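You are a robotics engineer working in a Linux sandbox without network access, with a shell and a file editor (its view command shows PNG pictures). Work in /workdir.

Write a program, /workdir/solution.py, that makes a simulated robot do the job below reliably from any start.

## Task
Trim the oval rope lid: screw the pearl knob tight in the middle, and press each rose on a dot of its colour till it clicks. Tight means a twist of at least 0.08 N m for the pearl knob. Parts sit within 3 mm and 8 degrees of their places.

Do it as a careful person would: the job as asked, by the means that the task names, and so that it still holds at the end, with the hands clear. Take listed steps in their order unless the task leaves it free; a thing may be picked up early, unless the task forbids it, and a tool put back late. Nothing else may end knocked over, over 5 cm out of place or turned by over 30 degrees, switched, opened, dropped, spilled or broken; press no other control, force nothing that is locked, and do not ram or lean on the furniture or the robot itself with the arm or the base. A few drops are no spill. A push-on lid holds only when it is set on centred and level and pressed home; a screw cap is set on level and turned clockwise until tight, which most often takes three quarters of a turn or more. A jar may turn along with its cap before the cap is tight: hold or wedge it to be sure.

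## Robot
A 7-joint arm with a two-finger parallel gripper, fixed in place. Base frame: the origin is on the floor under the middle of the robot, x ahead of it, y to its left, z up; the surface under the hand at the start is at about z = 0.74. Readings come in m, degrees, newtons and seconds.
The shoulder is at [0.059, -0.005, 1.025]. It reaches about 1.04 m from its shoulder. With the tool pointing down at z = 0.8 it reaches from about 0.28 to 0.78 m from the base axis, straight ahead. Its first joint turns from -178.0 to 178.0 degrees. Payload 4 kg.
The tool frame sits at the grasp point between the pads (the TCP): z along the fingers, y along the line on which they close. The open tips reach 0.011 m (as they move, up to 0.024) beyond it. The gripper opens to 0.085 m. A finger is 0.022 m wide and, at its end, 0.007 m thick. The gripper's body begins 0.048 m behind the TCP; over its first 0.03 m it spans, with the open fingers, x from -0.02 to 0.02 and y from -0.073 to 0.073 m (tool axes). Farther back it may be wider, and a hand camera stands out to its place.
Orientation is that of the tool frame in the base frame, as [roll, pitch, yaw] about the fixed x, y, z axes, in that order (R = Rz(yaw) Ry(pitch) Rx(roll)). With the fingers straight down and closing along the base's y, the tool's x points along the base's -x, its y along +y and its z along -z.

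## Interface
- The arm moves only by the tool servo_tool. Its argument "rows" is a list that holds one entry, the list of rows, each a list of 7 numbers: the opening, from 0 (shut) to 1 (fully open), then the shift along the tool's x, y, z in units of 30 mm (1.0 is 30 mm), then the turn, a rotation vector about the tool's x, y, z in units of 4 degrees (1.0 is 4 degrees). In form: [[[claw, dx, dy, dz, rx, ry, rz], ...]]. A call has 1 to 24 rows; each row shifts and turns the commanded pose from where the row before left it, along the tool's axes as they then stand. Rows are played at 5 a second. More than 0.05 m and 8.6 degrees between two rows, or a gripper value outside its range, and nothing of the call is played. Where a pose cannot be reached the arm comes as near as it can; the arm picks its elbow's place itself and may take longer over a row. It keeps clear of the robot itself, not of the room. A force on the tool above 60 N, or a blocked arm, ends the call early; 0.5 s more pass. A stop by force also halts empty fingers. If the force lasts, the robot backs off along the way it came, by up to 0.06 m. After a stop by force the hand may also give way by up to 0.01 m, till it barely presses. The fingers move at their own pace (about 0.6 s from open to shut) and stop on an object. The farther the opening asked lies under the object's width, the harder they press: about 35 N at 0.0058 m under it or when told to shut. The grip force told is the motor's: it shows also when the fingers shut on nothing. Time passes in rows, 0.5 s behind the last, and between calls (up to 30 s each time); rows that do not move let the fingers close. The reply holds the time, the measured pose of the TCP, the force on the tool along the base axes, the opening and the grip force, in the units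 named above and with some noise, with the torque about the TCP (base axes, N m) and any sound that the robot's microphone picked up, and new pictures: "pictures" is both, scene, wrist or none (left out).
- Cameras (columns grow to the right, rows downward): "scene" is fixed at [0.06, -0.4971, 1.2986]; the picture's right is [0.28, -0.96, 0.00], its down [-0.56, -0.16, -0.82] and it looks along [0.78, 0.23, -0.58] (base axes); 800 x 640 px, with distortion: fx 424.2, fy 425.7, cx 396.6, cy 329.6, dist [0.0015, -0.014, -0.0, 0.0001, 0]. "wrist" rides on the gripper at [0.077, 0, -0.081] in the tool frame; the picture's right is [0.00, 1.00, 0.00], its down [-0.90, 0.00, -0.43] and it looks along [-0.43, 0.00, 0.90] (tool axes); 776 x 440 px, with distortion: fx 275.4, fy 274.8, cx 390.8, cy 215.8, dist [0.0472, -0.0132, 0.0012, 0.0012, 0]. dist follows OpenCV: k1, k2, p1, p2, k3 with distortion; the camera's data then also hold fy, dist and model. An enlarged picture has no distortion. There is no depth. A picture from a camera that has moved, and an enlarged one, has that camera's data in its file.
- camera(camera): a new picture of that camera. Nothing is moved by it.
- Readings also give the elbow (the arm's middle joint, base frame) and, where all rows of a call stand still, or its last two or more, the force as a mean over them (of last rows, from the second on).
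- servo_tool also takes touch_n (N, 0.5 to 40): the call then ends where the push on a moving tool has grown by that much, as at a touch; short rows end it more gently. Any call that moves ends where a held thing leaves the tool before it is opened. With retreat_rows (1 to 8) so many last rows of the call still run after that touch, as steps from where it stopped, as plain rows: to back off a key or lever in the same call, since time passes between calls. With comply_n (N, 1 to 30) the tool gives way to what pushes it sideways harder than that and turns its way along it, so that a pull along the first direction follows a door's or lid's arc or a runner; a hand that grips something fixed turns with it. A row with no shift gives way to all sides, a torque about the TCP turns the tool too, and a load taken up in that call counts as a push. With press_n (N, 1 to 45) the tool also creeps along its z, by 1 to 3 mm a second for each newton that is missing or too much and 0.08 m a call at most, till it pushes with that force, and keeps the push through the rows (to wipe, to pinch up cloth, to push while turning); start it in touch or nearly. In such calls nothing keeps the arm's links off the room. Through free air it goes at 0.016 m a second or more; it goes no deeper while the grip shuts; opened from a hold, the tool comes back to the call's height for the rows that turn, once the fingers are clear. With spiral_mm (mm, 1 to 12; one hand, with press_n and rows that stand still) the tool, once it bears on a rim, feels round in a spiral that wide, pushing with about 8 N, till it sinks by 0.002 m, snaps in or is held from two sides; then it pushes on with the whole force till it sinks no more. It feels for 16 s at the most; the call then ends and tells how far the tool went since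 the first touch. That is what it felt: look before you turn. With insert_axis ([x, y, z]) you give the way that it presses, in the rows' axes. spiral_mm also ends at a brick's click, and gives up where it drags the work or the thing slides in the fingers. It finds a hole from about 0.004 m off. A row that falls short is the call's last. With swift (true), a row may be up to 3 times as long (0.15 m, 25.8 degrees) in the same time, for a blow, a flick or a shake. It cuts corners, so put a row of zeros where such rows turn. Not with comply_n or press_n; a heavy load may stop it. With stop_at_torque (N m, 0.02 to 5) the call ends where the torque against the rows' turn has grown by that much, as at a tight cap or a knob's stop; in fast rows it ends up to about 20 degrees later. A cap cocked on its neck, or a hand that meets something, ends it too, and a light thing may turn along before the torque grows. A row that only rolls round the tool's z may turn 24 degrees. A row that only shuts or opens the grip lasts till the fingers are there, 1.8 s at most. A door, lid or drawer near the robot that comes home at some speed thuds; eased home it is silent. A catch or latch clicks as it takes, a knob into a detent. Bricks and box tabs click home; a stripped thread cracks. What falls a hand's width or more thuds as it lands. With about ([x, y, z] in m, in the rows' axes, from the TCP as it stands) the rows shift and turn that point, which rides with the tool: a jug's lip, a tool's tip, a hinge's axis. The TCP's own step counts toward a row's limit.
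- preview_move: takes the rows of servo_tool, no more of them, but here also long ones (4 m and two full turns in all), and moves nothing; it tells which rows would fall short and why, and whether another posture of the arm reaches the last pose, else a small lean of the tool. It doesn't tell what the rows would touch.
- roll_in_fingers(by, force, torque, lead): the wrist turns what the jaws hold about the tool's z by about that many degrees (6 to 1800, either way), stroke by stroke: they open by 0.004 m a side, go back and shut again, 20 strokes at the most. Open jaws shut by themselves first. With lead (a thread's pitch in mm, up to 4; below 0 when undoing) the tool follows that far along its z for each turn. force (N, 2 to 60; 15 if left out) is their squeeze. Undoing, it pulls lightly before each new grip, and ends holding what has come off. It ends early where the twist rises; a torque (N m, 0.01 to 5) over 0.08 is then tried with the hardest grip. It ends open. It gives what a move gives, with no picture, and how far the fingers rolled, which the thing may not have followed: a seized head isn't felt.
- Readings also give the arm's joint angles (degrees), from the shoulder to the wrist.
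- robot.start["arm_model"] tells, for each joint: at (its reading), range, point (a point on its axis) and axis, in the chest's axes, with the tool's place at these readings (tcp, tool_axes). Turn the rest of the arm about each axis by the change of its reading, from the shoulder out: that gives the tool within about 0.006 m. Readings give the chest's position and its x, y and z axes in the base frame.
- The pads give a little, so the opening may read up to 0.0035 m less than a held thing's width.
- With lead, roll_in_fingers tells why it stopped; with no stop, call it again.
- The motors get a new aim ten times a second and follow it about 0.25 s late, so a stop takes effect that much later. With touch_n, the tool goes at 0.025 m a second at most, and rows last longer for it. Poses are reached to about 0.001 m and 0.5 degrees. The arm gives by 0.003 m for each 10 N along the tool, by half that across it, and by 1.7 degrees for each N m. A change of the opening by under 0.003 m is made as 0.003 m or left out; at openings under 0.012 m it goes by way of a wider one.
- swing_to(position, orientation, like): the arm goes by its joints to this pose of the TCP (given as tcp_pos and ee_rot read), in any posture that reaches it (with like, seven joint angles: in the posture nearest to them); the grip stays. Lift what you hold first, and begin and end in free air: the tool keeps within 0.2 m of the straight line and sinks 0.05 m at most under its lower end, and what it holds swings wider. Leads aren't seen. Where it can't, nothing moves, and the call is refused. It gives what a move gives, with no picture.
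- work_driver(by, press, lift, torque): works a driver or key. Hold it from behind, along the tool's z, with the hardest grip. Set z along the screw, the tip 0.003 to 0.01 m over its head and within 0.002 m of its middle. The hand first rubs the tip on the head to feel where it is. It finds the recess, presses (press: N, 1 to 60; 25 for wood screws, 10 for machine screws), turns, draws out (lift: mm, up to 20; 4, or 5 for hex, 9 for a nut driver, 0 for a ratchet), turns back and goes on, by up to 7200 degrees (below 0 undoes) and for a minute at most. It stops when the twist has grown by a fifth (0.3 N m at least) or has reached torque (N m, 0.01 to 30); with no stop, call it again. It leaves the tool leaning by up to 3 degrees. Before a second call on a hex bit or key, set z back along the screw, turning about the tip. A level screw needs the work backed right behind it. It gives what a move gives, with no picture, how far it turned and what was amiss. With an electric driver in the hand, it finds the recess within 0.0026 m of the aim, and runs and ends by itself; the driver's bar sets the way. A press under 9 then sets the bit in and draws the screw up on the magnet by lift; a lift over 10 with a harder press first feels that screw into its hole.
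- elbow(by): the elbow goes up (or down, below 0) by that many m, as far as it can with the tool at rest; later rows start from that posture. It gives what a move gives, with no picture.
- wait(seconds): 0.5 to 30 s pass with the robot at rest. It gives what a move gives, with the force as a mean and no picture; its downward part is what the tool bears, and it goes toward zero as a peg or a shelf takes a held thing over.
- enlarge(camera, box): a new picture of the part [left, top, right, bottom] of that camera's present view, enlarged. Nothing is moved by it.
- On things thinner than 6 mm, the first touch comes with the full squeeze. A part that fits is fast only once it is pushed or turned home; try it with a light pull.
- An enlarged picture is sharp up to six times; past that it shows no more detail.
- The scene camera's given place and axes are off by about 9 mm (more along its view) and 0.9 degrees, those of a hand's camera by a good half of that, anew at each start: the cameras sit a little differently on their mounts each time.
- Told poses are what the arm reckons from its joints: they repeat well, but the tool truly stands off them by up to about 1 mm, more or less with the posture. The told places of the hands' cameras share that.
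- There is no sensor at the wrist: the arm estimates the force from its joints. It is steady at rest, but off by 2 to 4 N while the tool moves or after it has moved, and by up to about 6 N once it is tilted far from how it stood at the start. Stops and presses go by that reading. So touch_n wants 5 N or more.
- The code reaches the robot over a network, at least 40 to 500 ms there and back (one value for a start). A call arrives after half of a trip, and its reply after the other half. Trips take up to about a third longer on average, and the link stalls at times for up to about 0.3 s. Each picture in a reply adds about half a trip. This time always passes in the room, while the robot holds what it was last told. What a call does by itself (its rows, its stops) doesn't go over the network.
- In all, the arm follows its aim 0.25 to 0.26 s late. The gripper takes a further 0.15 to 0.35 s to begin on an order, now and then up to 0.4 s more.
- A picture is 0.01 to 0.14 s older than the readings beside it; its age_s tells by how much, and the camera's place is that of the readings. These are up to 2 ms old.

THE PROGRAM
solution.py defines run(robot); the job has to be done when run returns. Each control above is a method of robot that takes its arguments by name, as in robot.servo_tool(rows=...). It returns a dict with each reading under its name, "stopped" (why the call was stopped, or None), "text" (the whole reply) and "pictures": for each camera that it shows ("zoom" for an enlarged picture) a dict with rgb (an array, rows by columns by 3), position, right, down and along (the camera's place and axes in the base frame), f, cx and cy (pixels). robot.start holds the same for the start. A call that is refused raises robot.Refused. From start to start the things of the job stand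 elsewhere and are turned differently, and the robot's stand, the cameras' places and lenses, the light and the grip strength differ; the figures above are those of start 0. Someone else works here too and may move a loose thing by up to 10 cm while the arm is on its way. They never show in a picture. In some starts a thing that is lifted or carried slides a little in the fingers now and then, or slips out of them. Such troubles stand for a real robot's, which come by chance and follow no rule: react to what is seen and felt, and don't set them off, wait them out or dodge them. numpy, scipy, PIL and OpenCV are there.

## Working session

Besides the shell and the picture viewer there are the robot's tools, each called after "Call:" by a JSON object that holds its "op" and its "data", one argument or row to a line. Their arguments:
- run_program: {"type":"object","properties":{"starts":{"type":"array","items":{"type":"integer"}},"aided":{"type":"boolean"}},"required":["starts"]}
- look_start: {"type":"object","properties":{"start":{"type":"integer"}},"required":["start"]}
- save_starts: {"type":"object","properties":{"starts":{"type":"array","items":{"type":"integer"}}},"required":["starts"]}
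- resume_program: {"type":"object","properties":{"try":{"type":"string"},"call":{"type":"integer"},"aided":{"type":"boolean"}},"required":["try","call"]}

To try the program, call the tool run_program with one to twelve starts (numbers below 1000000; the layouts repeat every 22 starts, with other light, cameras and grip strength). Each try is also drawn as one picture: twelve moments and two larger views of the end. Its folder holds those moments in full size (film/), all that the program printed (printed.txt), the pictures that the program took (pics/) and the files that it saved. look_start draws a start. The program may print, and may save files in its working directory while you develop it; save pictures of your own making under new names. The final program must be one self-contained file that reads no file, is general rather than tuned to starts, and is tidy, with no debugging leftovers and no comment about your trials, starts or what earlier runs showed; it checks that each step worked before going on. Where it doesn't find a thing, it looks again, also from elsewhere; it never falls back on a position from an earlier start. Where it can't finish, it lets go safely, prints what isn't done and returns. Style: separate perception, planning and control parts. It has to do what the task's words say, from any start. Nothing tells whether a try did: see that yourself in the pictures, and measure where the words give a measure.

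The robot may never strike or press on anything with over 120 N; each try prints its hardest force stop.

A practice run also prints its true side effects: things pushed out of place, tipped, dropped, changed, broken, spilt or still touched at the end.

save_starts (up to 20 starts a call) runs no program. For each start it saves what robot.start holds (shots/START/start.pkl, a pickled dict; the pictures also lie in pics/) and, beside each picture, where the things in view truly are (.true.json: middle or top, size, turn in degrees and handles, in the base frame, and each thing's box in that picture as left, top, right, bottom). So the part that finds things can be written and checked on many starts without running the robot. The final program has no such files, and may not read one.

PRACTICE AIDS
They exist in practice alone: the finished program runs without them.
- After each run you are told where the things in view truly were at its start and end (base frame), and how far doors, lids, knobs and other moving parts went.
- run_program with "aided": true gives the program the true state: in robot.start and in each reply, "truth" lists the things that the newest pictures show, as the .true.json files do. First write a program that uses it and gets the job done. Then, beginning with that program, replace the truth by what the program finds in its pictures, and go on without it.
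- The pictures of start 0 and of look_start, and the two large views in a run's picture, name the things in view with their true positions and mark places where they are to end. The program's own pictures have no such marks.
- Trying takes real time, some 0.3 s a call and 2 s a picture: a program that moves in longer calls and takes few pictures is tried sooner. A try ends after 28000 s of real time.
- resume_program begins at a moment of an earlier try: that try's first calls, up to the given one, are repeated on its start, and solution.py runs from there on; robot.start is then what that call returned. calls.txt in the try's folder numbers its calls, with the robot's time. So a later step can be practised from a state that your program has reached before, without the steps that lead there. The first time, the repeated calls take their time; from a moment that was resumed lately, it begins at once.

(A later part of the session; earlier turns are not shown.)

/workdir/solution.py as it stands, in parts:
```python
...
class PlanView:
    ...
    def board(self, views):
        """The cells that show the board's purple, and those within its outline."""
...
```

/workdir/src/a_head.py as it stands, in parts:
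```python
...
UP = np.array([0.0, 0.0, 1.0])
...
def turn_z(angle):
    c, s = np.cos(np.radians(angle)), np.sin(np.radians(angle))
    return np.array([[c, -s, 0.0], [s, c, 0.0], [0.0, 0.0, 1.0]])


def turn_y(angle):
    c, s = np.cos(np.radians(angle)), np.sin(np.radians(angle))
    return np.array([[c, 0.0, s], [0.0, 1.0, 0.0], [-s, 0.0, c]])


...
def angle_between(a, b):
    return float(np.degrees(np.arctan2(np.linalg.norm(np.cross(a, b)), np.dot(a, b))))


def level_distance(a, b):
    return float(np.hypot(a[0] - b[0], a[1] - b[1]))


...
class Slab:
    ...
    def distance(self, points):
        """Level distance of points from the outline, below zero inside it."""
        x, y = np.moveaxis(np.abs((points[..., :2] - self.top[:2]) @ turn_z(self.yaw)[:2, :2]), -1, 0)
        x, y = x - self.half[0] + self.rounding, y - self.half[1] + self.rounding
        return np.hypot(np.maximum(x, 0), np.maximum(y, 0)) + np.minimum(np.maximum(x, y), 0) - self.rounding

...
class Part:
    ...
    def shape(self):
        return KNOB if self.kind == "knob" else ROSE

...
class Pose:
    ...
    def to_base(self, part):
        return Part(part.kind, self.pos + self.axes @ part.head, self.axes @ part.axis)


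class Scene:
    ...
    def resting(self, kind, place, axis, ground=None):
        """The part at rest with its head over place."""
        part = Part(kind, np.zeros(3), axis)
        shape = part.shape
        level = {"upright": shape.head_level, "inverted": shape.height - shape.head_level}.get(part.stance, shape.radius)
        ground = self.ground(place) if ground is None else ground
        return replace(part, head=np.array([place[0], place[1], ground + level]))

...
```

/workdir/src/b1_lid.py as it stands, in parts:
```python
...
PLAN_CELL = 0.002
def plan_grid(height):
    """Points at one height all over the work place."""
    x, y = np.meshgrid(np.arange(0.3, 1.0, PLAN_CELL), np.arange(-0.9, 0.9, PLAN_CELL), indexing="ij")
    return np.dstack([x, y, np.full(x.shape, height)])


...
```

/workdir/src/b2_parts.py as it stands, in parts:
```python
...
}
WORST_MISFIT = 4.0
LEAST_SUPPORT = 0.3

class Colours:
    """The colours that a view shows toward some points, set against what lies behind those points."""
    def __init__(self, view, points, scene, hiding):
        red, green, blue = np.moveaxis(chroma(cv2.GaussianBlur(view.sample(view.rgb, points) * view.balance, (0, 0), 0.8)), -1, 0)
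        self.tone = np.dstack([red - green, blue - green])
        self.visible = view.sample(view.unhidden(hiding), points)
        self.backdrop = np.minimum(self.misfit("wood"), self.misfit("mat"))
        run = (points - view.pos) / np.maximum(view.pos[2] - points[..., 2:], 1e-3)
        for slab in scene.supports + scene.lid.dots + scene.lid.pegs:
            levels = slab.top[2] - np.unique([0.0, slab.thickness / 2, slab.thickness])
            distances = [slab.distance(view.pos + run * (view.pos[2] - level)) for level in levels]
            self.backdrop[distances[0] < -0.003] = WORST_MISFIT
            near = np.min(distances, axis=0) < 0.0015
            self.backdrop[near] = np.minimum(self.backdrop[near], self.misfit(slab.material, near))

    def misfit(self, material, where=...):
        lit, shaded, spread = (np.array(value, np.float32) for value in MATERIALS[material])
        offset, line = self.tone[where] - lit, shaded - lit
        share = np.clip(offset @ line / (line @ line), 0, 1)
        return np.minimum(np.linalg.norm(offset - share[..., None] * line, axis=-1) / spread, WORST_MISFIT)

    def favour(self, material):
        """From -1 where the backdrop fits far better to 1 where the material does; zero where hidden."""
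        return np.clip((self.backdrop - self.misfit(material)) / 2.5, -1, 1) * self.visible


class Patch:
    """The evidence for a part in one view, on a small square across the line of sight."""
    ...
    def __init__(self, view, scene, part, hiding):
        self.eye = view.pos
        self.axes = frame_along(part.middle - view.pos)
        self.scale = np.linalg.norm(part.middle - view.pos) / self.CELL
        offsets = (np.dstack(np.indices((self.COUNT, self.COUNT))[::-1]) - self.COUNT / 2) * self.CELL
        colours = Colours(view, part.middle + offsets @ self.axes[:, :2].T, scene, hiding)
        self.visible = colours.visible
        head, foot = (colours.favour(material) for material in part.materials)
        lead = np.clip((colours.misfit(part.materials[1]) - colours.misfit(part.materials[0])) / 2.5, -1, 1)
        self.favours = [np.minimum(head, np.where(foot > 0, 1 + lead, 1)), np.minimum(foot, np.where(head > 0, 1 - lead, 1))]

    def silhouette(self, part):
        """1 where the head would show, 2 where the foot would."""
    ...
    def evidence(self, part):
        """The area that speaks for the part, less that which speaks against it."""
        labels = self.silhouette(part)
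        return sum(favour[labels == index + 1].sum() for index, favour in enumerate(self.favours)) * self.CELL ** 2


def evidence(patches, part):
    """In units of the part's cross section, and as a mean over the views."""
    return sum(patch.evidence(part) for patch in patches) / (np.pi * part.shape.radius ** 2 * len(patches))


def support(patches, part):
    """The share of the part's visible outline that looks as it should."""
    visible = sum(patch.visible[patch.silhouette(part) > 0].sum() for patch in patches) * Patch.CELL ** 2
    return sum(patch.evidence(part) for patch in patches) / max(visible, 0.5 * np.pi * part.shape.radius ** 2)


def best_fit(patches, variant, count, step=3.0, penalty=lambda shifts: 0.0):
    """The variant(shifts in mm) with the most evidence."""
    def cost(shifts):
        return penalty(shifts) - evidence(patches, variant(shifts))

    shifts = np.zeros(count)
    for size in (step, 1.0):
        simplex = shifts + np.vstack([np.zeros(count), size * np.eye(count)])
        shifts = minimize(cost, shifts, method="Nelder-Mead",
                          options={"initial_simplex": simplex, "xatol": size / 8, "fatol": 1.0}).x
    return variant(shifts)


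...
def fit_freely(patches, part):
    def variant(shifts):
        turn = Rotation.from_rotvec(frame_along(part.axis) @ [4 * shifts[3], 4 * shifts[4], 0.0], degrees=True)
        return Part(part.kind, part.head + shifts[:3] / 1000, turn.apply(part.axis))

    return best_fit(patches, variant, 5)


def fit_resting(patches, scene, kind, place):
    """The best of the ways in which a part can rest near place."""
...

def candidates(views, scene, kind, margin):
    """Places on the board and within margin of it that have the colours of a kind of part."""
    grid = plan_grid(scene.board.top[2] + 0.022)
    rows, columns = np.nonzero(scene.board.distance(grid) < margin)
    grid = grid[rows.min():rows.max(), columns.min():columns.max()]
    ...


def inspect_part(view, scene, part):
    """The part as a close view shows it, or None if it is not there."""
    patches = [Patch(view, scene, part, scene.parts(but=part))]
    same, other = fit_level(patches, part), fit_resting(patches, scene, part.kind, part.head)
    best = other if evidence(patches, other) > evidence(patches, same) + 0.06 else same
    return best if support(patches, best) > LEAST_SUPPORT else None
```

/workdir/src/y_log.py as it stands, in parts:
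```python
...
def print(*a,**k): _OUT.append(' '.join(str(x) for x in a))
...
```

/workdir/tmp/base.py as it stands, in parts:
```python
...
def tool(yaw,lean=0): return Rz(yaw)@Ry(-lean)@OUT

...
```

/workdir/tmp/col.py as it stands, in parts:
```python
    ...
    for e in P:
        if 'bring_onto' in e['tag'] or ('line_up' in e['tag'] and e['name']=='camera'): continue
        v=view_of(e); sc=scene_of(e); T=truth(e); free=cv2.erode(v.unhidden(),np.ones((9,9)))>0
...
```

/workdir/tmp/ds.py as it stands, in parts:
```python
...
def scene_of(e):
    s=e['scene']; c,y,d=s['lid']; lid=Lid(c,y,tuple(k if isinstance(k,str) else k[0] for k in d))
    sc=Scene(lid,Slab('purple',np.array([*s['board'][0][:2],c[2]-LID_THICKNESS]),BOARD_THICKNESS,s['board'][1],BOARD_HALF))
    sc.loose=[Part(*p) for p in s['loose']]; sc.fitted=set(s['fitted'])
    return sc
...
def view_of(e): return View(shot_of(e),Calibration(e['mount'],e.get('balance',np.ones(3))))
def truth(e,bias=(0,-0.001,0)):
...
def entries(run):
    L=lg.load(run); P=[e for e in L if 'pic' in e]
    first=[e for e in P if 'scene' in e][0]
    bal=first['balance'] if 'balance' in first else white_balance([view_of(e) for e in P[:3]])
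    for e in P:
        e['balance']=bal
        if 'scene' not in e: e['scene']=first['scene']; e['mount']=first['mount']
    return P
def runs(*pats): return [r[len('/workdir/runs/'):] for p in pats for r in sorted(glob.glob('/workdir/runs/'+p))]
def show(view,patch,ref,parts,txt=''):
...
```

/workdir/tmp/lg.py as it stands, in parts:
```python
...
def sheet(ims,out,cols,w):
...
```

View /workdir/tmp/m.png

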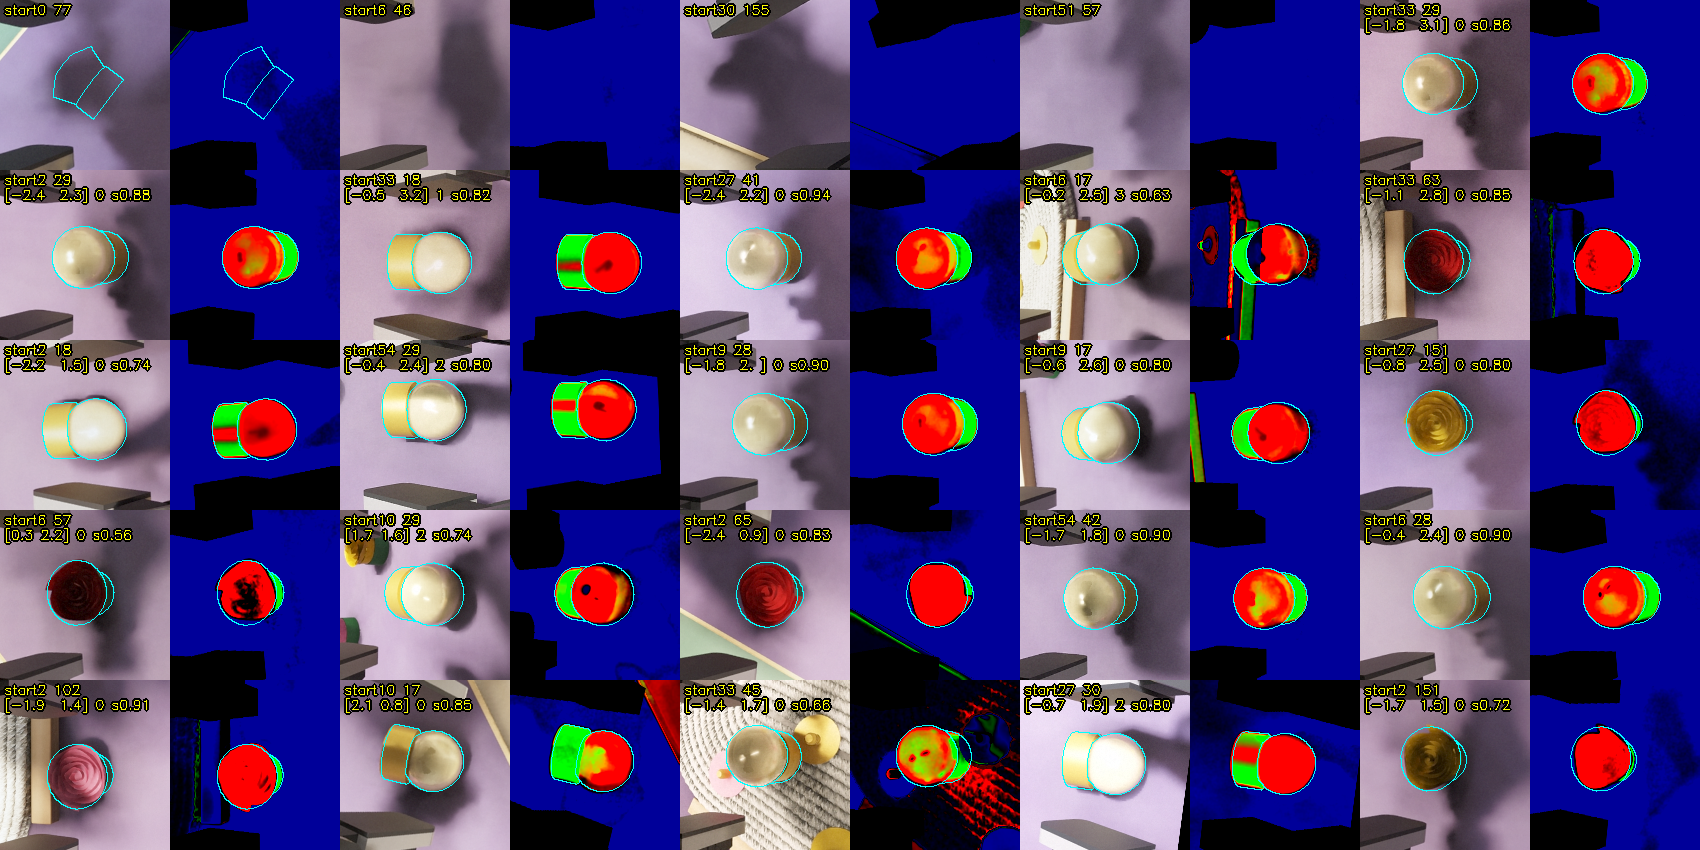

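```bash
cd /workdir; python3 - <<'E'
p='src/b2_parts.py'; s=open(p).read()
old=s[s.index('def candidates('):s.index('def inspect_part(')]
new='''def candidates(views, scene, margin):
    """Places on the board or within margin of it that have a part's colours, as (strength, kind, place)."""
    grid = plan_grid(scene.board.top[2] + 0.024)
    rows, columns = np.nonzero(scene.board.distance(grid) < margin)
    grid = grid[rows.min():rows.max(), columns.min():columns.max()]
    seen = [Colours(view, grid, scene, [scene.seated(index) for index in scene.fitted]) for view in views]
    found = []
    for kind in {scene.lid.kinds[index] for index in scene.free_dots}:
        materials = Part(kind, UP, UP).materials
        strength = np.max([ndimage.gaussian_filter(np.maximum(*map(colours.favour, materials)), 0.007 / PLAN_CELL)
                           * (ndimage.gaussian_filter(colours.favour(materials[0]), 0.004 / PLAN_CELL) > 0.15)
                           for colours in seen], axis=0)
        peaks = (strength == ndimage.maximum_filter(strength, int(0.03 / PLAN_CELL))) & (strength > 0.15)
        found += sorted(((value, kind, place) for value, place in zip(strength[peaks], grid[peaks])),
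                        key=lambda item: -item[0])[:6]
    return sorted(found, key=lambda item: -item[0])


def find_parts(views, scene, margin):
    """The loose parts that the views show."""
    seated = [scene.seated(index) for index in scene.fitted]
    found = []
    for _, kind, place in candidates(views, scene, margin):
        if any(other.kind == kind and level_distance(other.head, place) < 0.02 for _, other in found):
            continue
        guess = scene.resting(kind, place, UP)
        patches = [Patch(view, scene, guess, seated) for view in views]
        patches = [patch for patch in patches if patch.visible[patch.silhouette(guess) > 0].mean() > 0.4]
        if not patches:
            continue
        part = fit_resting(patches, scene, kind, place)
        if len(patches) > 1:
            free = fit_freely(patches, part)
            if evidence(patches, free) > evidence(patches, part) + 0.12:
                part = free
        found.append((support(patches, part), part))
    parts = []
    for share, part in sorted(found, key=lambda item: -item[0]):
        if share > LEAST_SUPPORT and all(np.linalg.norm(part.middle - other.middle) > 0.022 for other in parts + seated):
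            parts.append(part)
    return parts


'''
s=s.replace(old,new)
open(p,'w').write(s)
E
cat > tmp/t3.py <<'E'
from ds import *
import itertools
ims=[];E=[]
_fr=fit_resting
for run in runs(*sys.argv[1:]):
    P=entries(run); groups=[P[:3]]
    S=[e for e in P if 'search' in e['tag']]
    groups+=[S[i:i+2] for i in range(0,min(len(S),6),2)]
    for G in groups:
        sc=scene_of(G[0]); views=[view_of(e) for e in G]; t=time.time()
        C=candidates(views,sc,0.08); parts=find_parts(views,sc,0.08); t=time.time()-t
        T=[]
        for e in G:
            for p in truth(e):
                if all(level_distance(p.head,q.head)>0.005 for q in T+[sc.seated(i) for i in sc.fitted]): T.append(p)
        msg=[];sup=[]
        for p in parts:
            pa=[Patch(v,sc,p,[sc.seated(i) for i in sc.fitted]) for v in views]; s=support(pa,p); sup.append(s)
            q=min(T,key=lambda q:np.linalg.norm(q.middle-p.middle)); d=np.linalg.norm(q.middle-p.middle)*1000; a=angle_between(p.axis,q.axis)
            E.append((d,a))
            if d>3.5 or a>8 or (q.kind=='knob')!=(p.kind=='knob') or s<0.5:
                msg.append(f'{p.kind} {p.stance} d{d:.0f} a{a:.0f} s{s:.2f}')
                for v,k in zip(views,pa):
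                    if k.visible.mean()>0.3: ims.append(show(v,k,p,[p],f'{run[4:]} {G[0]["n"]} {p.kind}\n{p.stance} s{s:.2f}'))
        miss=[q.head.round(3) for q in T if all(level_distance(q.middle,p.middle)>0.01 for p in parts)]
        print(run,G[0]['n'],len(C),''.join(sorted(p.kind[0] for p in parts)),f'minsup {min(sup,default=0):.2f} t{t:.1f}',msg or '',miss or '')
print(np.percentile(E,[50,90],axis=0))
if ims: lg.sheet(ims[:30],'/workdir/tmp/m.png',5,340)
E
cd tmp; time python3 t3.py '012*' '013*' '014*'
```

```text
012_start0 3 19 kkpprryy minsup 0.34 t6.4 ['knob lying d434 a88 s0.34'] 
012_start0 82 10 ppryy minsup 0.68 t2.7  
012_start1 3 16 kkpprryy minsup 0.43 t5.6 ['knob lying d295 a88 s0.43'] 
013_start10 3 19 kkkpprryy minsup 0.05 t6.9 ['knob lying d360 a88 s0.44', 'knob lying d234 a88 s0.05'] 
013_start11 3 16 kkpprryy minsup 0.31 t6.0 ['knob lying d294 a88 s0.31'] 
013_start2 3 16 kkpprryy minsup 0.44 t6.1 ['knob lying d243 a88 s0.44'] 
013_start3 3 15 kkpprryy minsup 0.41 t5.5 ['knob lying d332 a88 s0.41'] 
013_start4 3 15 kkpprryy minsup 0.36 t5.5 ['knob lying d355 a88 s0.36'] 
013_start5 3 17 kkpprryy minsup 0.34 t5.7 ['knob lying d440 a88 s0.34'] 
013_start6 3 17 kpprryy minsup 0.68 t5.7 ['red upright d4 a0 s0.74'] 
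013_start6 51 7 pprryy minsup 0.68 t2.2  
013_start7 3 15 kkpprryy minsup 0.37 t5.8 ['knob lying d272 a88 s0.37'] 
013_start8 3 18 kkpprryy minsup 0.57 t6.1 ['knob lying d398 a88 s0.57'] 
013_start9 3 17 kkpprryy minsup 0.63 t5.9 ['knob lying d302 a88 s0.63'] 
014_start24 3 16 kkpprryy minsup 0.42 t6.0 ['knob lying d230 a88 s0.42'] 
014_start24 61 11 pprryy minsup 0.66 t3.1  
014_start24 68 11 pprryy minsup 0.72 t3.2  
014_start24 75 11 pprryy minsup 0.72 t3.2  
014_start27 3 17 kkpprryy minsup 0.37 t5.9 ['knob lying d423 a88 s0.37'] 
014_start30 3 18 kkkkpprryy minsup 0.22 t6.3 ['knob lying d392 a88 s0.42', 'knob askew d146 a45 s0.33', 'knob lying d305 a88 s0.22'] 
014_start30 149 1 y minsup 0.73 t1.0  
014_start30 161 1 y minsup 0.75 t1.0  
014_start33 3 16 kkkpprryy minsup 0.05 t6.1 ['yellow upright d4 a0 s0.69', 'knob lying d286 a88 s0.31', 'knob lying d219 a109 s0.05'] 
014_start33 39 15 kkpprryy minsup 0.31 t3.6 ['yellow upright d4 a0 s0.70', 'knob lying d287 a88 s0.31'] 
014_start33 91 7 ppryy minsup 0.61 t2.1 ['yellow upright d4 a0 s0.70', 'red lying d1 a159 s0.61'] 
014_start33 99 7 ppryy minsup 0.61 t2.1 ['red lying d1 a159 s0.61'] 
014_start45 3 16 kkpprryy minsup 0.39 t5.8 ['knob lying d294 a88 s0.39'] 
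014_start48 3 15 kkkpprryy minsup 0.03 t5.4 ['knob lying d344 a88 s0.55', 'knob lying d127 a88 s0.03'] 
014_start51 3 17 kkpprryy minsup 0.37 t6.0 ['knob lying d279 a88 s0.37'] 
014_start51 62 9 pprryy minsup 0.67 t2.5  
014_start51 69 10 pprryy minsup 0.67 t2.5  
014_start54 3 16 kkpprryy minsup 0.71 t6.0 ['knob lying d352 a88 s0.88'] 
[[  1.77992392   0.        ]
 [189.74969503  88.        ]]
real	2m57.860s
user	2m57.454s
sys	0m0.658s
```

View /workdir/tmp/m.png

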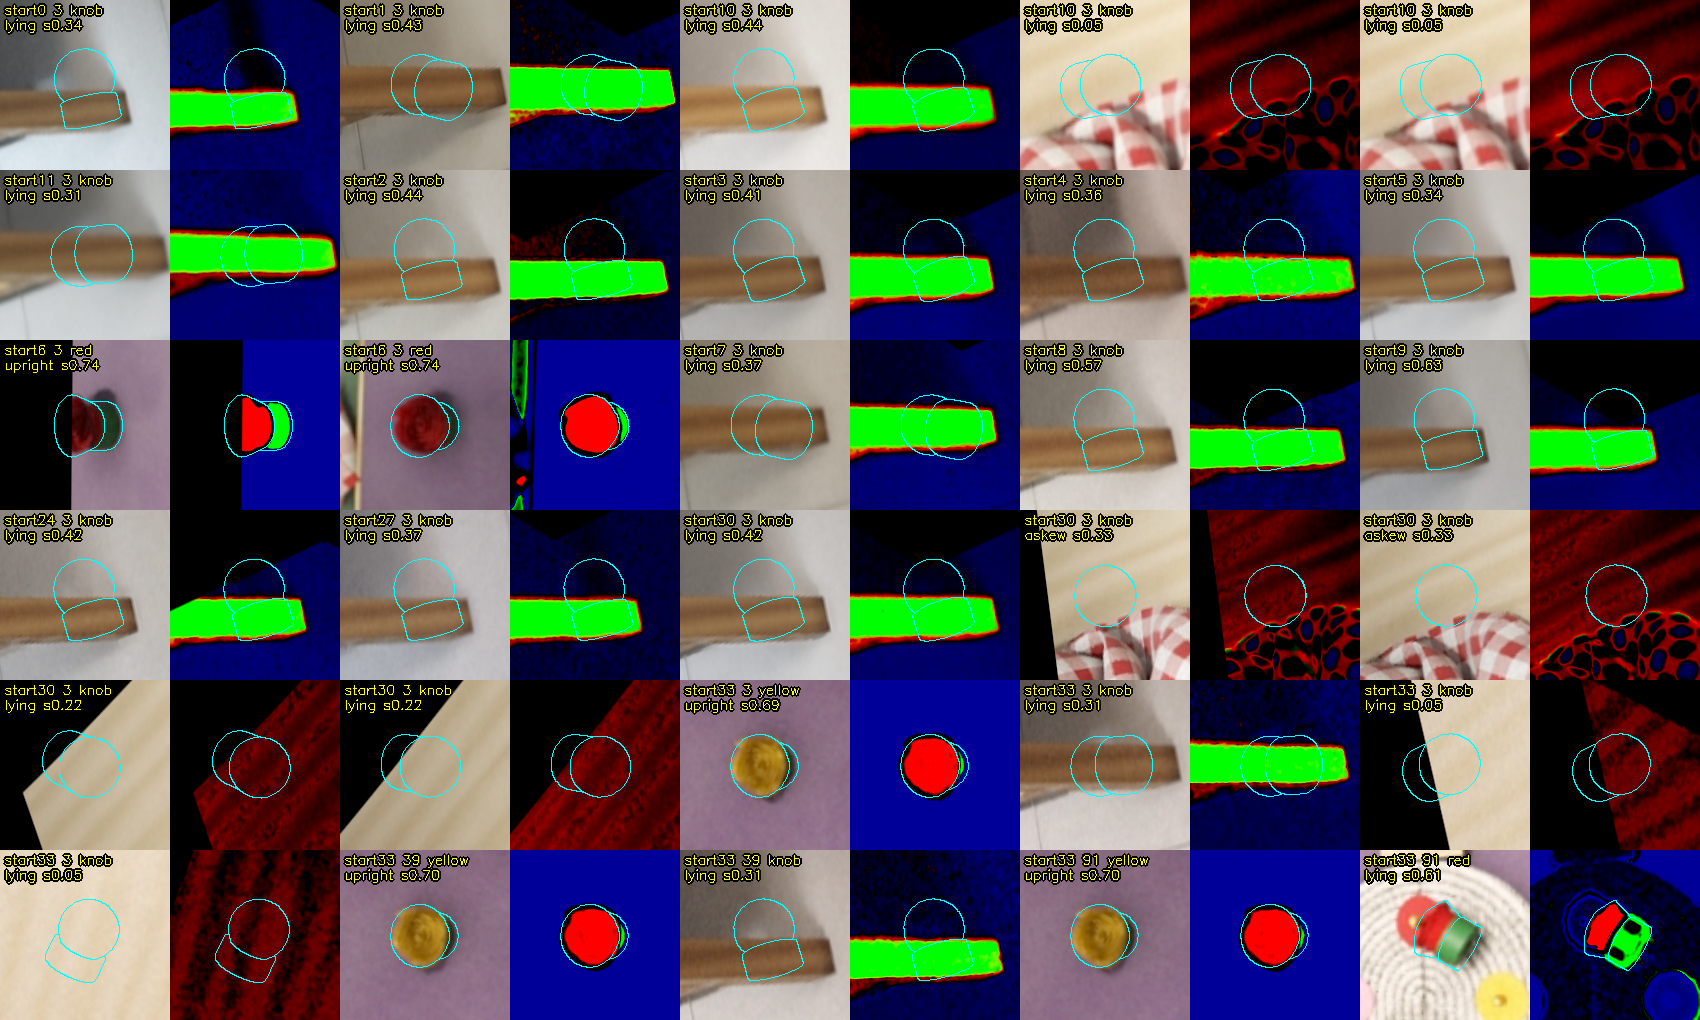

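```bash
cd /workdir; python3 - <<'E'
p='src/b2_parts.py'; s=open(p).read()
s=s.replace('WORST_MISFIT = 4.0\n','FAIR_MISFIT, WORST_MISFIT = 1.5, 4.0  # in spreads\n')
s=s.replace('''        return np.minimum(np.linalg.norm(offset - share[..., None] * line, axis=-1) / spread, WORST_MISFIT)
''','''        spreads = np.linalg.norm(offset - share[..., None] * line, axis=-1) / spread
        return np.clip((spreads - FAIR_MISFIT) / (WORST_MISFIT - FAIR_MISFIT), 0, 1)
''')
s=s.replace('''    def misfit(self, material, where=...):
''','''    def misfit(self, material, where=...):
        """From 0 where the colour is the material's to 1 where it surely is not."""
''')
s=s.replace('self.backdrop[distances[0] < -0.003] = WORST_MISFIT','self.backdrop[distances[0] < -0.003] = 1.0')
s=s.replace('np.clip((self.backdrop - self.misfit(material)) / 2.5, -1, 1) * self.visible','(self.backdrop - self.misfit(material)) * self.visible')
s=s.replace('''        lead = np.clip((colours.misfit(part.materials[1]) - colours.misfit(part.materials[0])) / 2.5, -1, 1)
        self.favours = [np.minimum(head, np.where(foot > 0, 1 + lead, 1)), np.minimum(foot, np.where(head > 0, 1 - lead, 1))]
''','''        self.favours = [head, foot]
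''')
old=s[s.index('def support('):s.index('def best_fit(')]
new='''def support(patches, part):
    """The share of the part's visible outline that looks as it should, less what looks alike around it."""
    area = total = 0.0
    for patch in patches:
        inside = patch.silhouette(part) > 0
        around = (cv2.distanceTransform(np.uint8(~inside), cv2.DIST_L2, 3) * Patch.CELL // 0.003) == 1
        area += patch.visible[inside].sum()
        total += patch.evidence(part) - np.maximum(np.maximum(*patch.favours)[around], 0).sum() * 3 * Patch.CELL ** 2
    return total / max(area * Patch.CELL ** 2, 0.5 * np.pi * part.shape.radius ** 2)


'''
s=s.replace(old,new)
open(p,'w').write(s)
E
cat > tmp/t4.py <<'E'
from ds import *
R=[];ims=[]
for run in runs(*sys.argv[1:]):
    P=entries(run); bias=None; rows=[]
    for e in P:
        if e['name']!='enlarge' or 'bring_onto' not in e['tag']: continue
        v=view_of(e); sc=scene_of(e); tool=v.shot.tool; c=tool.to_base(Part(*e['held']))
        T=min(truth(e),key=lambda p:np.linalg.norm(p.head-c.head))
        pa=[Patch(v,sc,c,sc.parts())]; F=turn_z(tool.yaw)
        a=best_fit(pa,lambda s:replace(c,head=c.head+F@[s[0],s[1],0]/1000),2)
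        def var(s):
            ax=F@turn_y(4*s[2])@F.T@c.axis
            return Part(c.kind,c.head+F@[s[0],s[1],0]/1000,ax)
        b=best_fit(pa,var,3)
        def var4(s): q=var(s); return replace(q,head=q.head+UP*s[3]/1000)
        d=best_fit(pa,var4,4)
        loc=lambda p,q:((p-q)@F*1000)
        pitch=lambda p:np.degrees(np.arcsin((p.axis@F)[0]))
        R.append((c.kind=='knob',*loc(a.sole,c.sole)[:2],*loc(b.sole,c.sole)[:2],pitch(b),*loc(d.sole,c.sole),pitch(d),support(pa,a)))
        ims.append((abs(pitch(b))/4+3*max(0,.6-R[-1][-1])+np.random.rand()*2,show(v,pa[0],c,[b],f"{run[4:]} {e['n']}\n{loc(b.sole,c.sole)[:2].round(1)} {pitch(b):.0f} s{R[-1][-1]:.2f}")))
R=np.array(R); np.set_printoptions(linewidth=200,suppress=True)
for k in (0,1):
    a=R[R[:,0]==k,1:]; print(k,len(a),'\n mean',a.mean(0).round(2),'\n std ',a.std(0).round(2),'\n min ',a.min(0).round(2),'\n max ',a.max(0).round(2))
ims.sort(key=lambda t:-t[0]); lg.sheet([i[1] for i in ims[:25]],'/workdir/tmp/m.png',5,340)
E
cd tmp; time python3 t4.py '012*' '013*' '014*'
```

```text
0 103 
 mean [-0.48 -0.44 -0.51 -0.43  0.03 -2.87 -0.32 -5.41  0.21  0.72] 
 std  [0.96 1.18 0.96 1.13 1.56 1.25 1.01 2.09 1.68 0.1 ] 
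 min  [-2.97 -4.22 -2.91 -3.92 -3.48 -6.23 -3.37 -9.76 -4.04  0.33] 
 max  [1.58 1.76 1.6  1.65 4.51 0.64 1.74 0.4  4.82 0.83]
1 20 
 mean [-1.98 -0.52 -2.13 -0.55  0.67 -1.21 -0.54  1.96  2.07  0.85] 
 std  [0.96 0.75 0.86 0.72 1.11 0.76 0.77 0.98 0.94 0.04] 
 min  [-3.9  -1.61 -3.98 -1.55 -1.18 -3.02 -1.6   0.5   0.49  0.76] 
 max  [-0.46  1.27 -0.61  1.25  2.79 -0.47  1.24  4.12  3.55  0.88]
real	0m11.663s
user	0m11.572s
sys	0m0.258s
```

View /workdir/tmp/m.png

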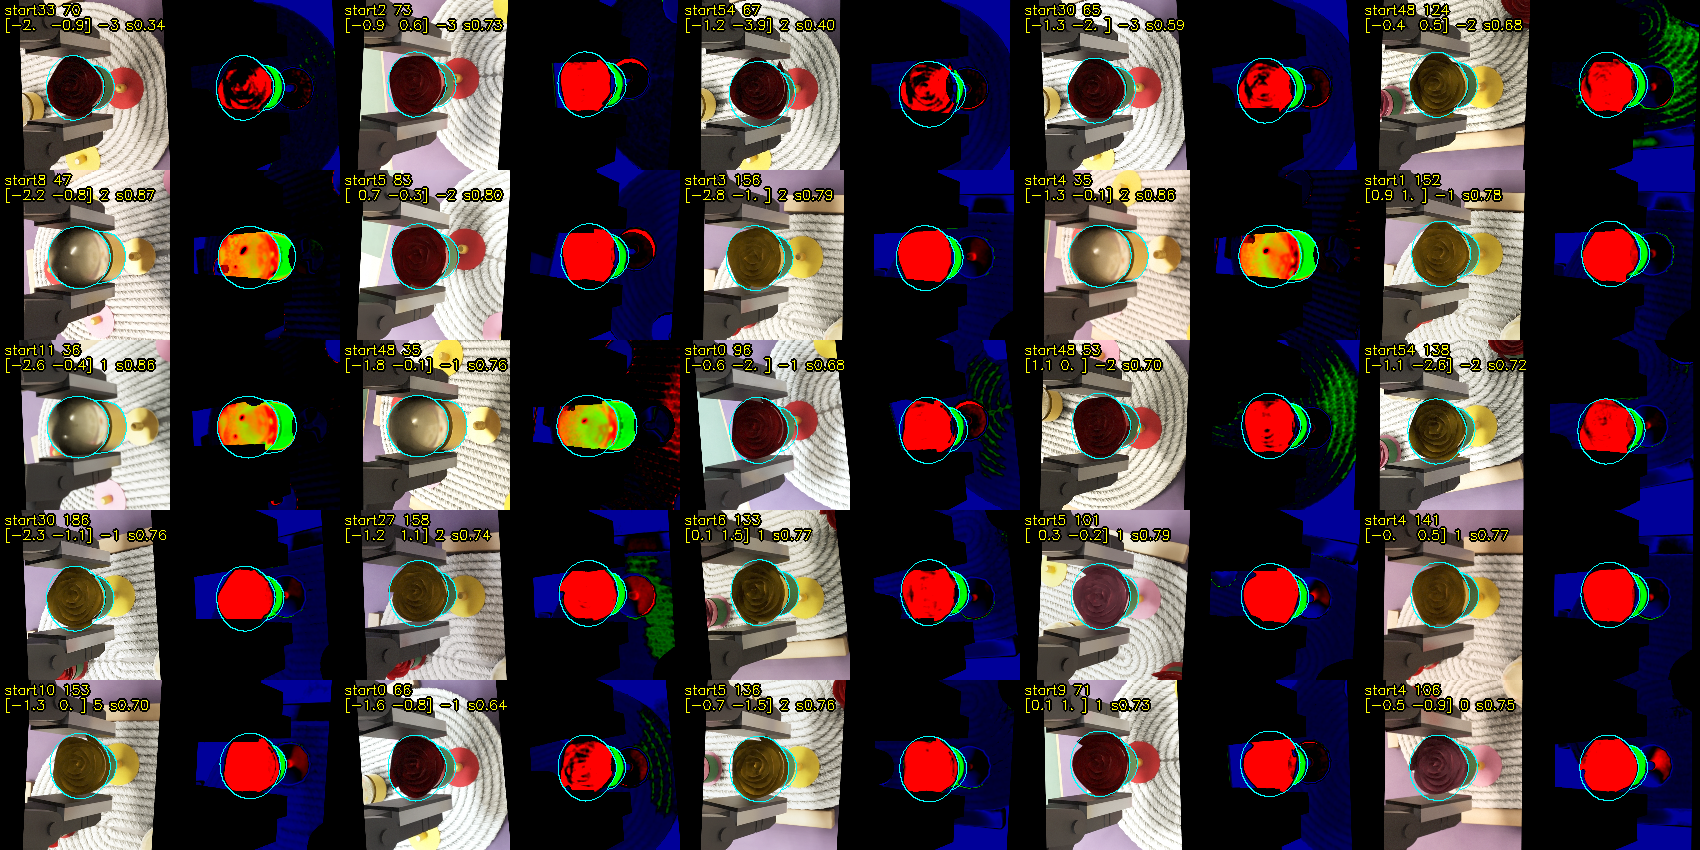

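```bash
cd /workdir; ls; wc -l src/*; cat build.sh; cat src/a_head.py
```

```text
__pycache__
build.sh
pics
runs
shots
solution.py
src
src_old1
start0
tmp
  275 src/a_head.py
  231 src/b1_lid.py
  191 src/b2_parts.py
  339 src/c_plan.py
  132 src/d_control.py
  189 src/e_job.py
   31 src/x_aided.py
   42 src/y_log.py
 1430 total
#!/bin/bash
cd /workdir/src
case $1 in
 aided) cat a_head.py b1_lid.py x_aided.py c_plan.py d_control.py e_job.py y_log.py > ../solution.py;;
 log) cat a_head.py b1_lid.py b2_parts.py c_plan.py d_control.py e_job.py $2 y_log.py > ../solution.py;;
 final) cat a_head.py b1_lid.py b2_parts.py c_plan.py d_control.py e_job.py > ../solution.py;;
esac
python3 -m py_compile ../solution.py
"""Trim the oval rope lid: screw on the pearl knob, then press the roses on the dots of their colours.

Parts of this file: the model of the job, perception, planning, control, and the job itself.
Lengths are in metres, angles in degrees, places in the robot's base frame.
"""
from dataclasses import dataclass, field, replace
from functools import cached_property

import cv2
import numpy as np
from scipy import ndimage
from scipy.optimize import least_squares, minimize
from scipy.spatial.transform import Rotation

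# ======================================================================================
# Model of the job
# ======================================================================================

UP = np.array([0.0, 0.0, 1.0])
CUBE = np.array([(x, y, z) for x in (-1, 1) for y in (-1, 1) for z in (-1, 1)], float)
KINDS = ("knob", "red", "pink", "yellow")  # in the order of the leaflet

TABLE_HEIGHT = 0.74  # nominal; the true heights follow from the measured lid
BOARD_THICKNESS = 0.015
BOARD_HALF = np.array([0.16, 0.44])
JIG_THICKNESS = 0.011
JIG_BLOCKS = [((0.0, 0.082), (0.06, 0.006)), ((0.122, 0.0), (0.006, 0.025))]  # offset and half size, in pairs
LID_THICKNESS = 0.0163
LID_HALF = np.array([0.115, 0.075])
DOT_PATTERN = np.array([(0.0, 0.0), (0.0822, 0.0), (-0.0822, 0.0), (0.0401, 0.0451), (-0.0401, -0.0451),
                        (0.0401, -0.0451), (-0.0401, 0.0451)])
DOT_RADIUS = 0.014
PEG_RADIUS, PEG_HEIGHT = 0.0025, 0.009

FULL_OPENING = 0.085
TIP_REACH = 0.0235  # of the finger tips beyond the TCP, with a part between them
FINGER_HALF_WIDTH = 0.011


class Setback(Exception):
    """A step did not work out; the job looks again and retries."""


def turn_z(angle):
    c, s = np.cos(np.radians(angle)), np.sin(np.radians(angle))
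    return np.array([[c, -s, 0.0], [s, c, 0.0], [0.0, 0.0, 1.0]])


def turn_y(angle):
    c, s = np.cos(np.radians(angle)), np.sin(np.radians(angle))
    return np.array([[c, 0.0, s], [0.0, 1.0, 0.0], [-s, 0.0, c]])


def bearing(vector):
    return float(np.degrees(np.arctan2(vector[1], vector[0])))


def slope(vector):
    """Angle from straight up."""
    return float(np.degrees(np.arctan2(np.hypot(vector[0], vector[1]), vector[2])))


def frame_along(vector):
    """Axes whose third points along vector."""
    return turn_z(bearing(vector)) @ turn_y(slope(vector))


def wrap(angle):
    return (angle + 180.0) % 360.0 - 180.0


def angle_between(a, b):
    return float(np.degrees(np.arctan2(np.linalg.norm(np.cross(a, b)), np.dot(a, b))))


def level_distance(a, b):
    return float(np.hypot(a[0] - b[0], a[1] - b[1]))


@dataclass(frozen=True)
class Shape:
    """A part that is round about its axis: a foot with the socket, and a head to grip."""
    head_profile: tuple  # (level above the sole, radius)
    foot_profile: tuple
    head_level: float  # of the head's middle
    height: float
    radius: float
    lying_slope: float

    @cached_property
    def bodies(self):
        """Points on the head and on the foot, from the head's middle."""
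        angles = np.linspace(0, 2 * np.pi, 24, endpoint=False)
        return [np.array([(radius * np.cos(a), radius * np.sin(a), level - self.head_level)
                          for level, radius in profile for a in angles])
                for profile in (self.head_profile, self.foot_profile)]


ROSE = Shape(head_profile=((0.0105, 0.0112), (0.022, 0.0152), (0.0265, 0.008)),
             foot_profile=((0.0, 0.012), (0.0105, 0.012)),
             head_level=0.019, height=0.027, radius=0.016, lying_slope=80.0)
KNOB = Shape(head_profile=tuple((0.022 + 0.015 * np.sin(a), 0.015 * np.cos(a)) for a in np.linspace(-0.8, 1.5, 9)),
             foot_profile=((0.0, 0.014), (0.0115, 0.014)),
             head_level=0.022, height=0.037, radius=0.015, lying_slope=88.0)


@dataclass(frozen=True, eq=False)
class Slab:
    """A flat thing whose outline is a rectangle with rounded corners."""
    material: str
    top: np.ndarray  # middle of its upper face
    thickness: float
    yaw: float
    half: tuple
    rounding: float = 0.0

    def distance(self, points):
        """Level distance of points from the outline, below zero inside it."""
        x, y = np.moveaxis(np.abs((points[..., :2] - self.top[:2]) @ turn_z(self.yaw)[:2, :2]), -1, 0)
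        x, y = x - self.half[0] + self.rounding, y - self.half[1] + self.rounding
        return np.hypot(np.maximum(x, 0), np.maximum(y, 0)) + np.minimum(np.maximum(x, y), 0) - self.rounding

    def gap(self, points):
        """Least distance of points from the solid."""
        return np.hypot(np.maximum(self.distance(points), 0), np.maximum(points[:, 2] - self.top[2], 0)).min()


def disc(material, top, thickness, radius):
    return Slab(material, top, thickness, 0.0, (radius, radius), radius)


@dataclass(frozen=True, eq=False)
class Part:
    kind: str  # "knob" or a rose's colour
    head: np.ndarray  # middle of the head
    axis: np.ndarray  # from the sole to the head

    @property
    def shape(self):
        return KNOB if self.kind == "knob" else ROSE

    @property
    def name(self):
        return "pearl knob" if self.kind == "knob" else f"{self.kind} rose"

    @property
    def materials(self):
        """Of the head and of the foot."""
        return ("pearl", "brass") if self.kind == "knob" else (self.kind, "green")

    @property
    def sole(self):
        return self.head - self.shape.head_level * self.axis

    @property
    def middle(self):
        return self.sole + self.shape.height / 2 * self.axis

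    @property
    def heading(self):
        return bearing(self.axis)

    @property
    def stance(self):
        tilt = slope(self.axis)
        return "upright" if tilt < 12 else "inverted" if tilt > 168 else "lying" if 65 < tilt < 105 else "askew"

    @cached_property
    def bodies(self):
        axes = frame_along(self.axis)
        return [self.head + body @ axes.T for body in self.shape.bodies]

    @cached_property
    def bulk(self):
        """A slab that encloses the part."""
        points, radius = np.vstack(self.bodies), self.shape.radius
        top = np.append(self.middle[:2], points[:, 2].max())
        length = np.abs((points - top) @ turn_z(self.heading)[:, 0]).max()
        rounding = radius if self.stance in ("upright", "inverted") else radius / 2
        return Slab(self.kind, top, top[2] - points[:, 2].min(), self.heading, (max(length, radius), radius), rounding)


@dataclass(frozen=True, eq=False)
class Lid:
    centre: np.ndarray  # on its top
    yaw: float
    kinds: tuple = ()  # of the part for each dot

    def place(self, index):
        return self.centre + turn_z(self.yaw) @ np.append(DOT_PATTERN[index], 0.0)

    @cached_property
    def slab(self):
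        return Slab("rope", self.centre, LID_THICKNESS, self.yaw, LID_HALF, LID_HALF[1])

    @cached_property
    def dots(self):
        return [disc(f"{kind} dot", self.place(index), 0.0, DOT_RADIUS) for index, kind in enumerate(self.kinds)]

    @cached_property
    def pegs(self):
        return [disc("brass", dot.top + PEG_HEIGHT * UP, PEG_HEIGHT, PEG_RADIUS) for dot in self.dots]


@dataclass(frozen=True, eq=False)
class Pose:
    """A tool pose with a level closing line. The fingers lean from straight down toward yaw,
    which is also the side of the hand camera."""
    pos: np.ndarray
    yaw: float = 0.0
    lean: float = 0.0

    @cached_property
    def axes(self):
        return turn_z(self.yaw) @ turn_y(-self.lean) @ np.diag([1.0, -1.0, -1.0])

    def shifted(self, offset):
        return replace(self, pos=self.pos + offset)

    def raised(self, height):
        return self.shifted(height * UP)

    def to_tool(self, part):
        return Part(part.kind, (part.head - self.pos) @ self.axes, part.axis @ self.axes)

    def to_base(self, part):
        return Part(part.kind, self.pos + self.axes @ part.head, self.axes @ part.axis)


class Scene:
    """What is known of the work place."""

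    def __init__(self, lid, board):
        self.loose = []
        self.fitted = set()  # indices of the dots whose parts are on
        self.set_up(lid, board)

    def set_up(self, lid, board):
        self.lid = lid
        self.board = board
        self.jig = [Slab("wood", lid.centre + turn_z(lid.yaw) @ [side * x, side * y, JIG_THICKNESS - LID_THICKNESS],
                         JIG_THICKNESS, lid.yaw, half) for (x, y), half in JIG_BLOCKS for side in (-1, 1)]

    @property
    def supports(self):
        """What parts may rest on apart from the table, lowest first."""
        return [self.board, *self.jig, self.lid.slab]

    @property
    def free_dots(self):
        return [index for index in range(len(DOT_PATTERN)) if index not in self.fitted]

    def ground(self, place):
        return max((slab.top[2] for slab in self.supports if slab.distance(place) < 0),
                   default=self.board.top[2] - BOARD_THICKNESS)

    def resting(self, kind, place, axis, ground=None):
        """The part at rest with its head over place."""
        part = Part(kind, np.zeros(3), axis)
        shape = part.shape
        level = {"upright": shape.head_level, "inverted": shape.height - shape.head_level}.get(part.stance, shape.radius)
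        ground = self.ground(place) if ground is None else ground
        return replace(part, head=np.array([place[0], place[1], ground + level]))

    def seated(self, index):
        """The part as it is to end on a dot."""
        return self.resting(self.lid.kinds[index], self.lid.place(index), UP, self.lid.centre[2])

    def parts(self, but=None):
        return [part for part in self.loose if part is not but] + [self.seated(index) for index in self.fitted]

    def swap(self, old, new):
        self.loose = [part for part in self.loose if part is not old] + ([new] if new else [])
```

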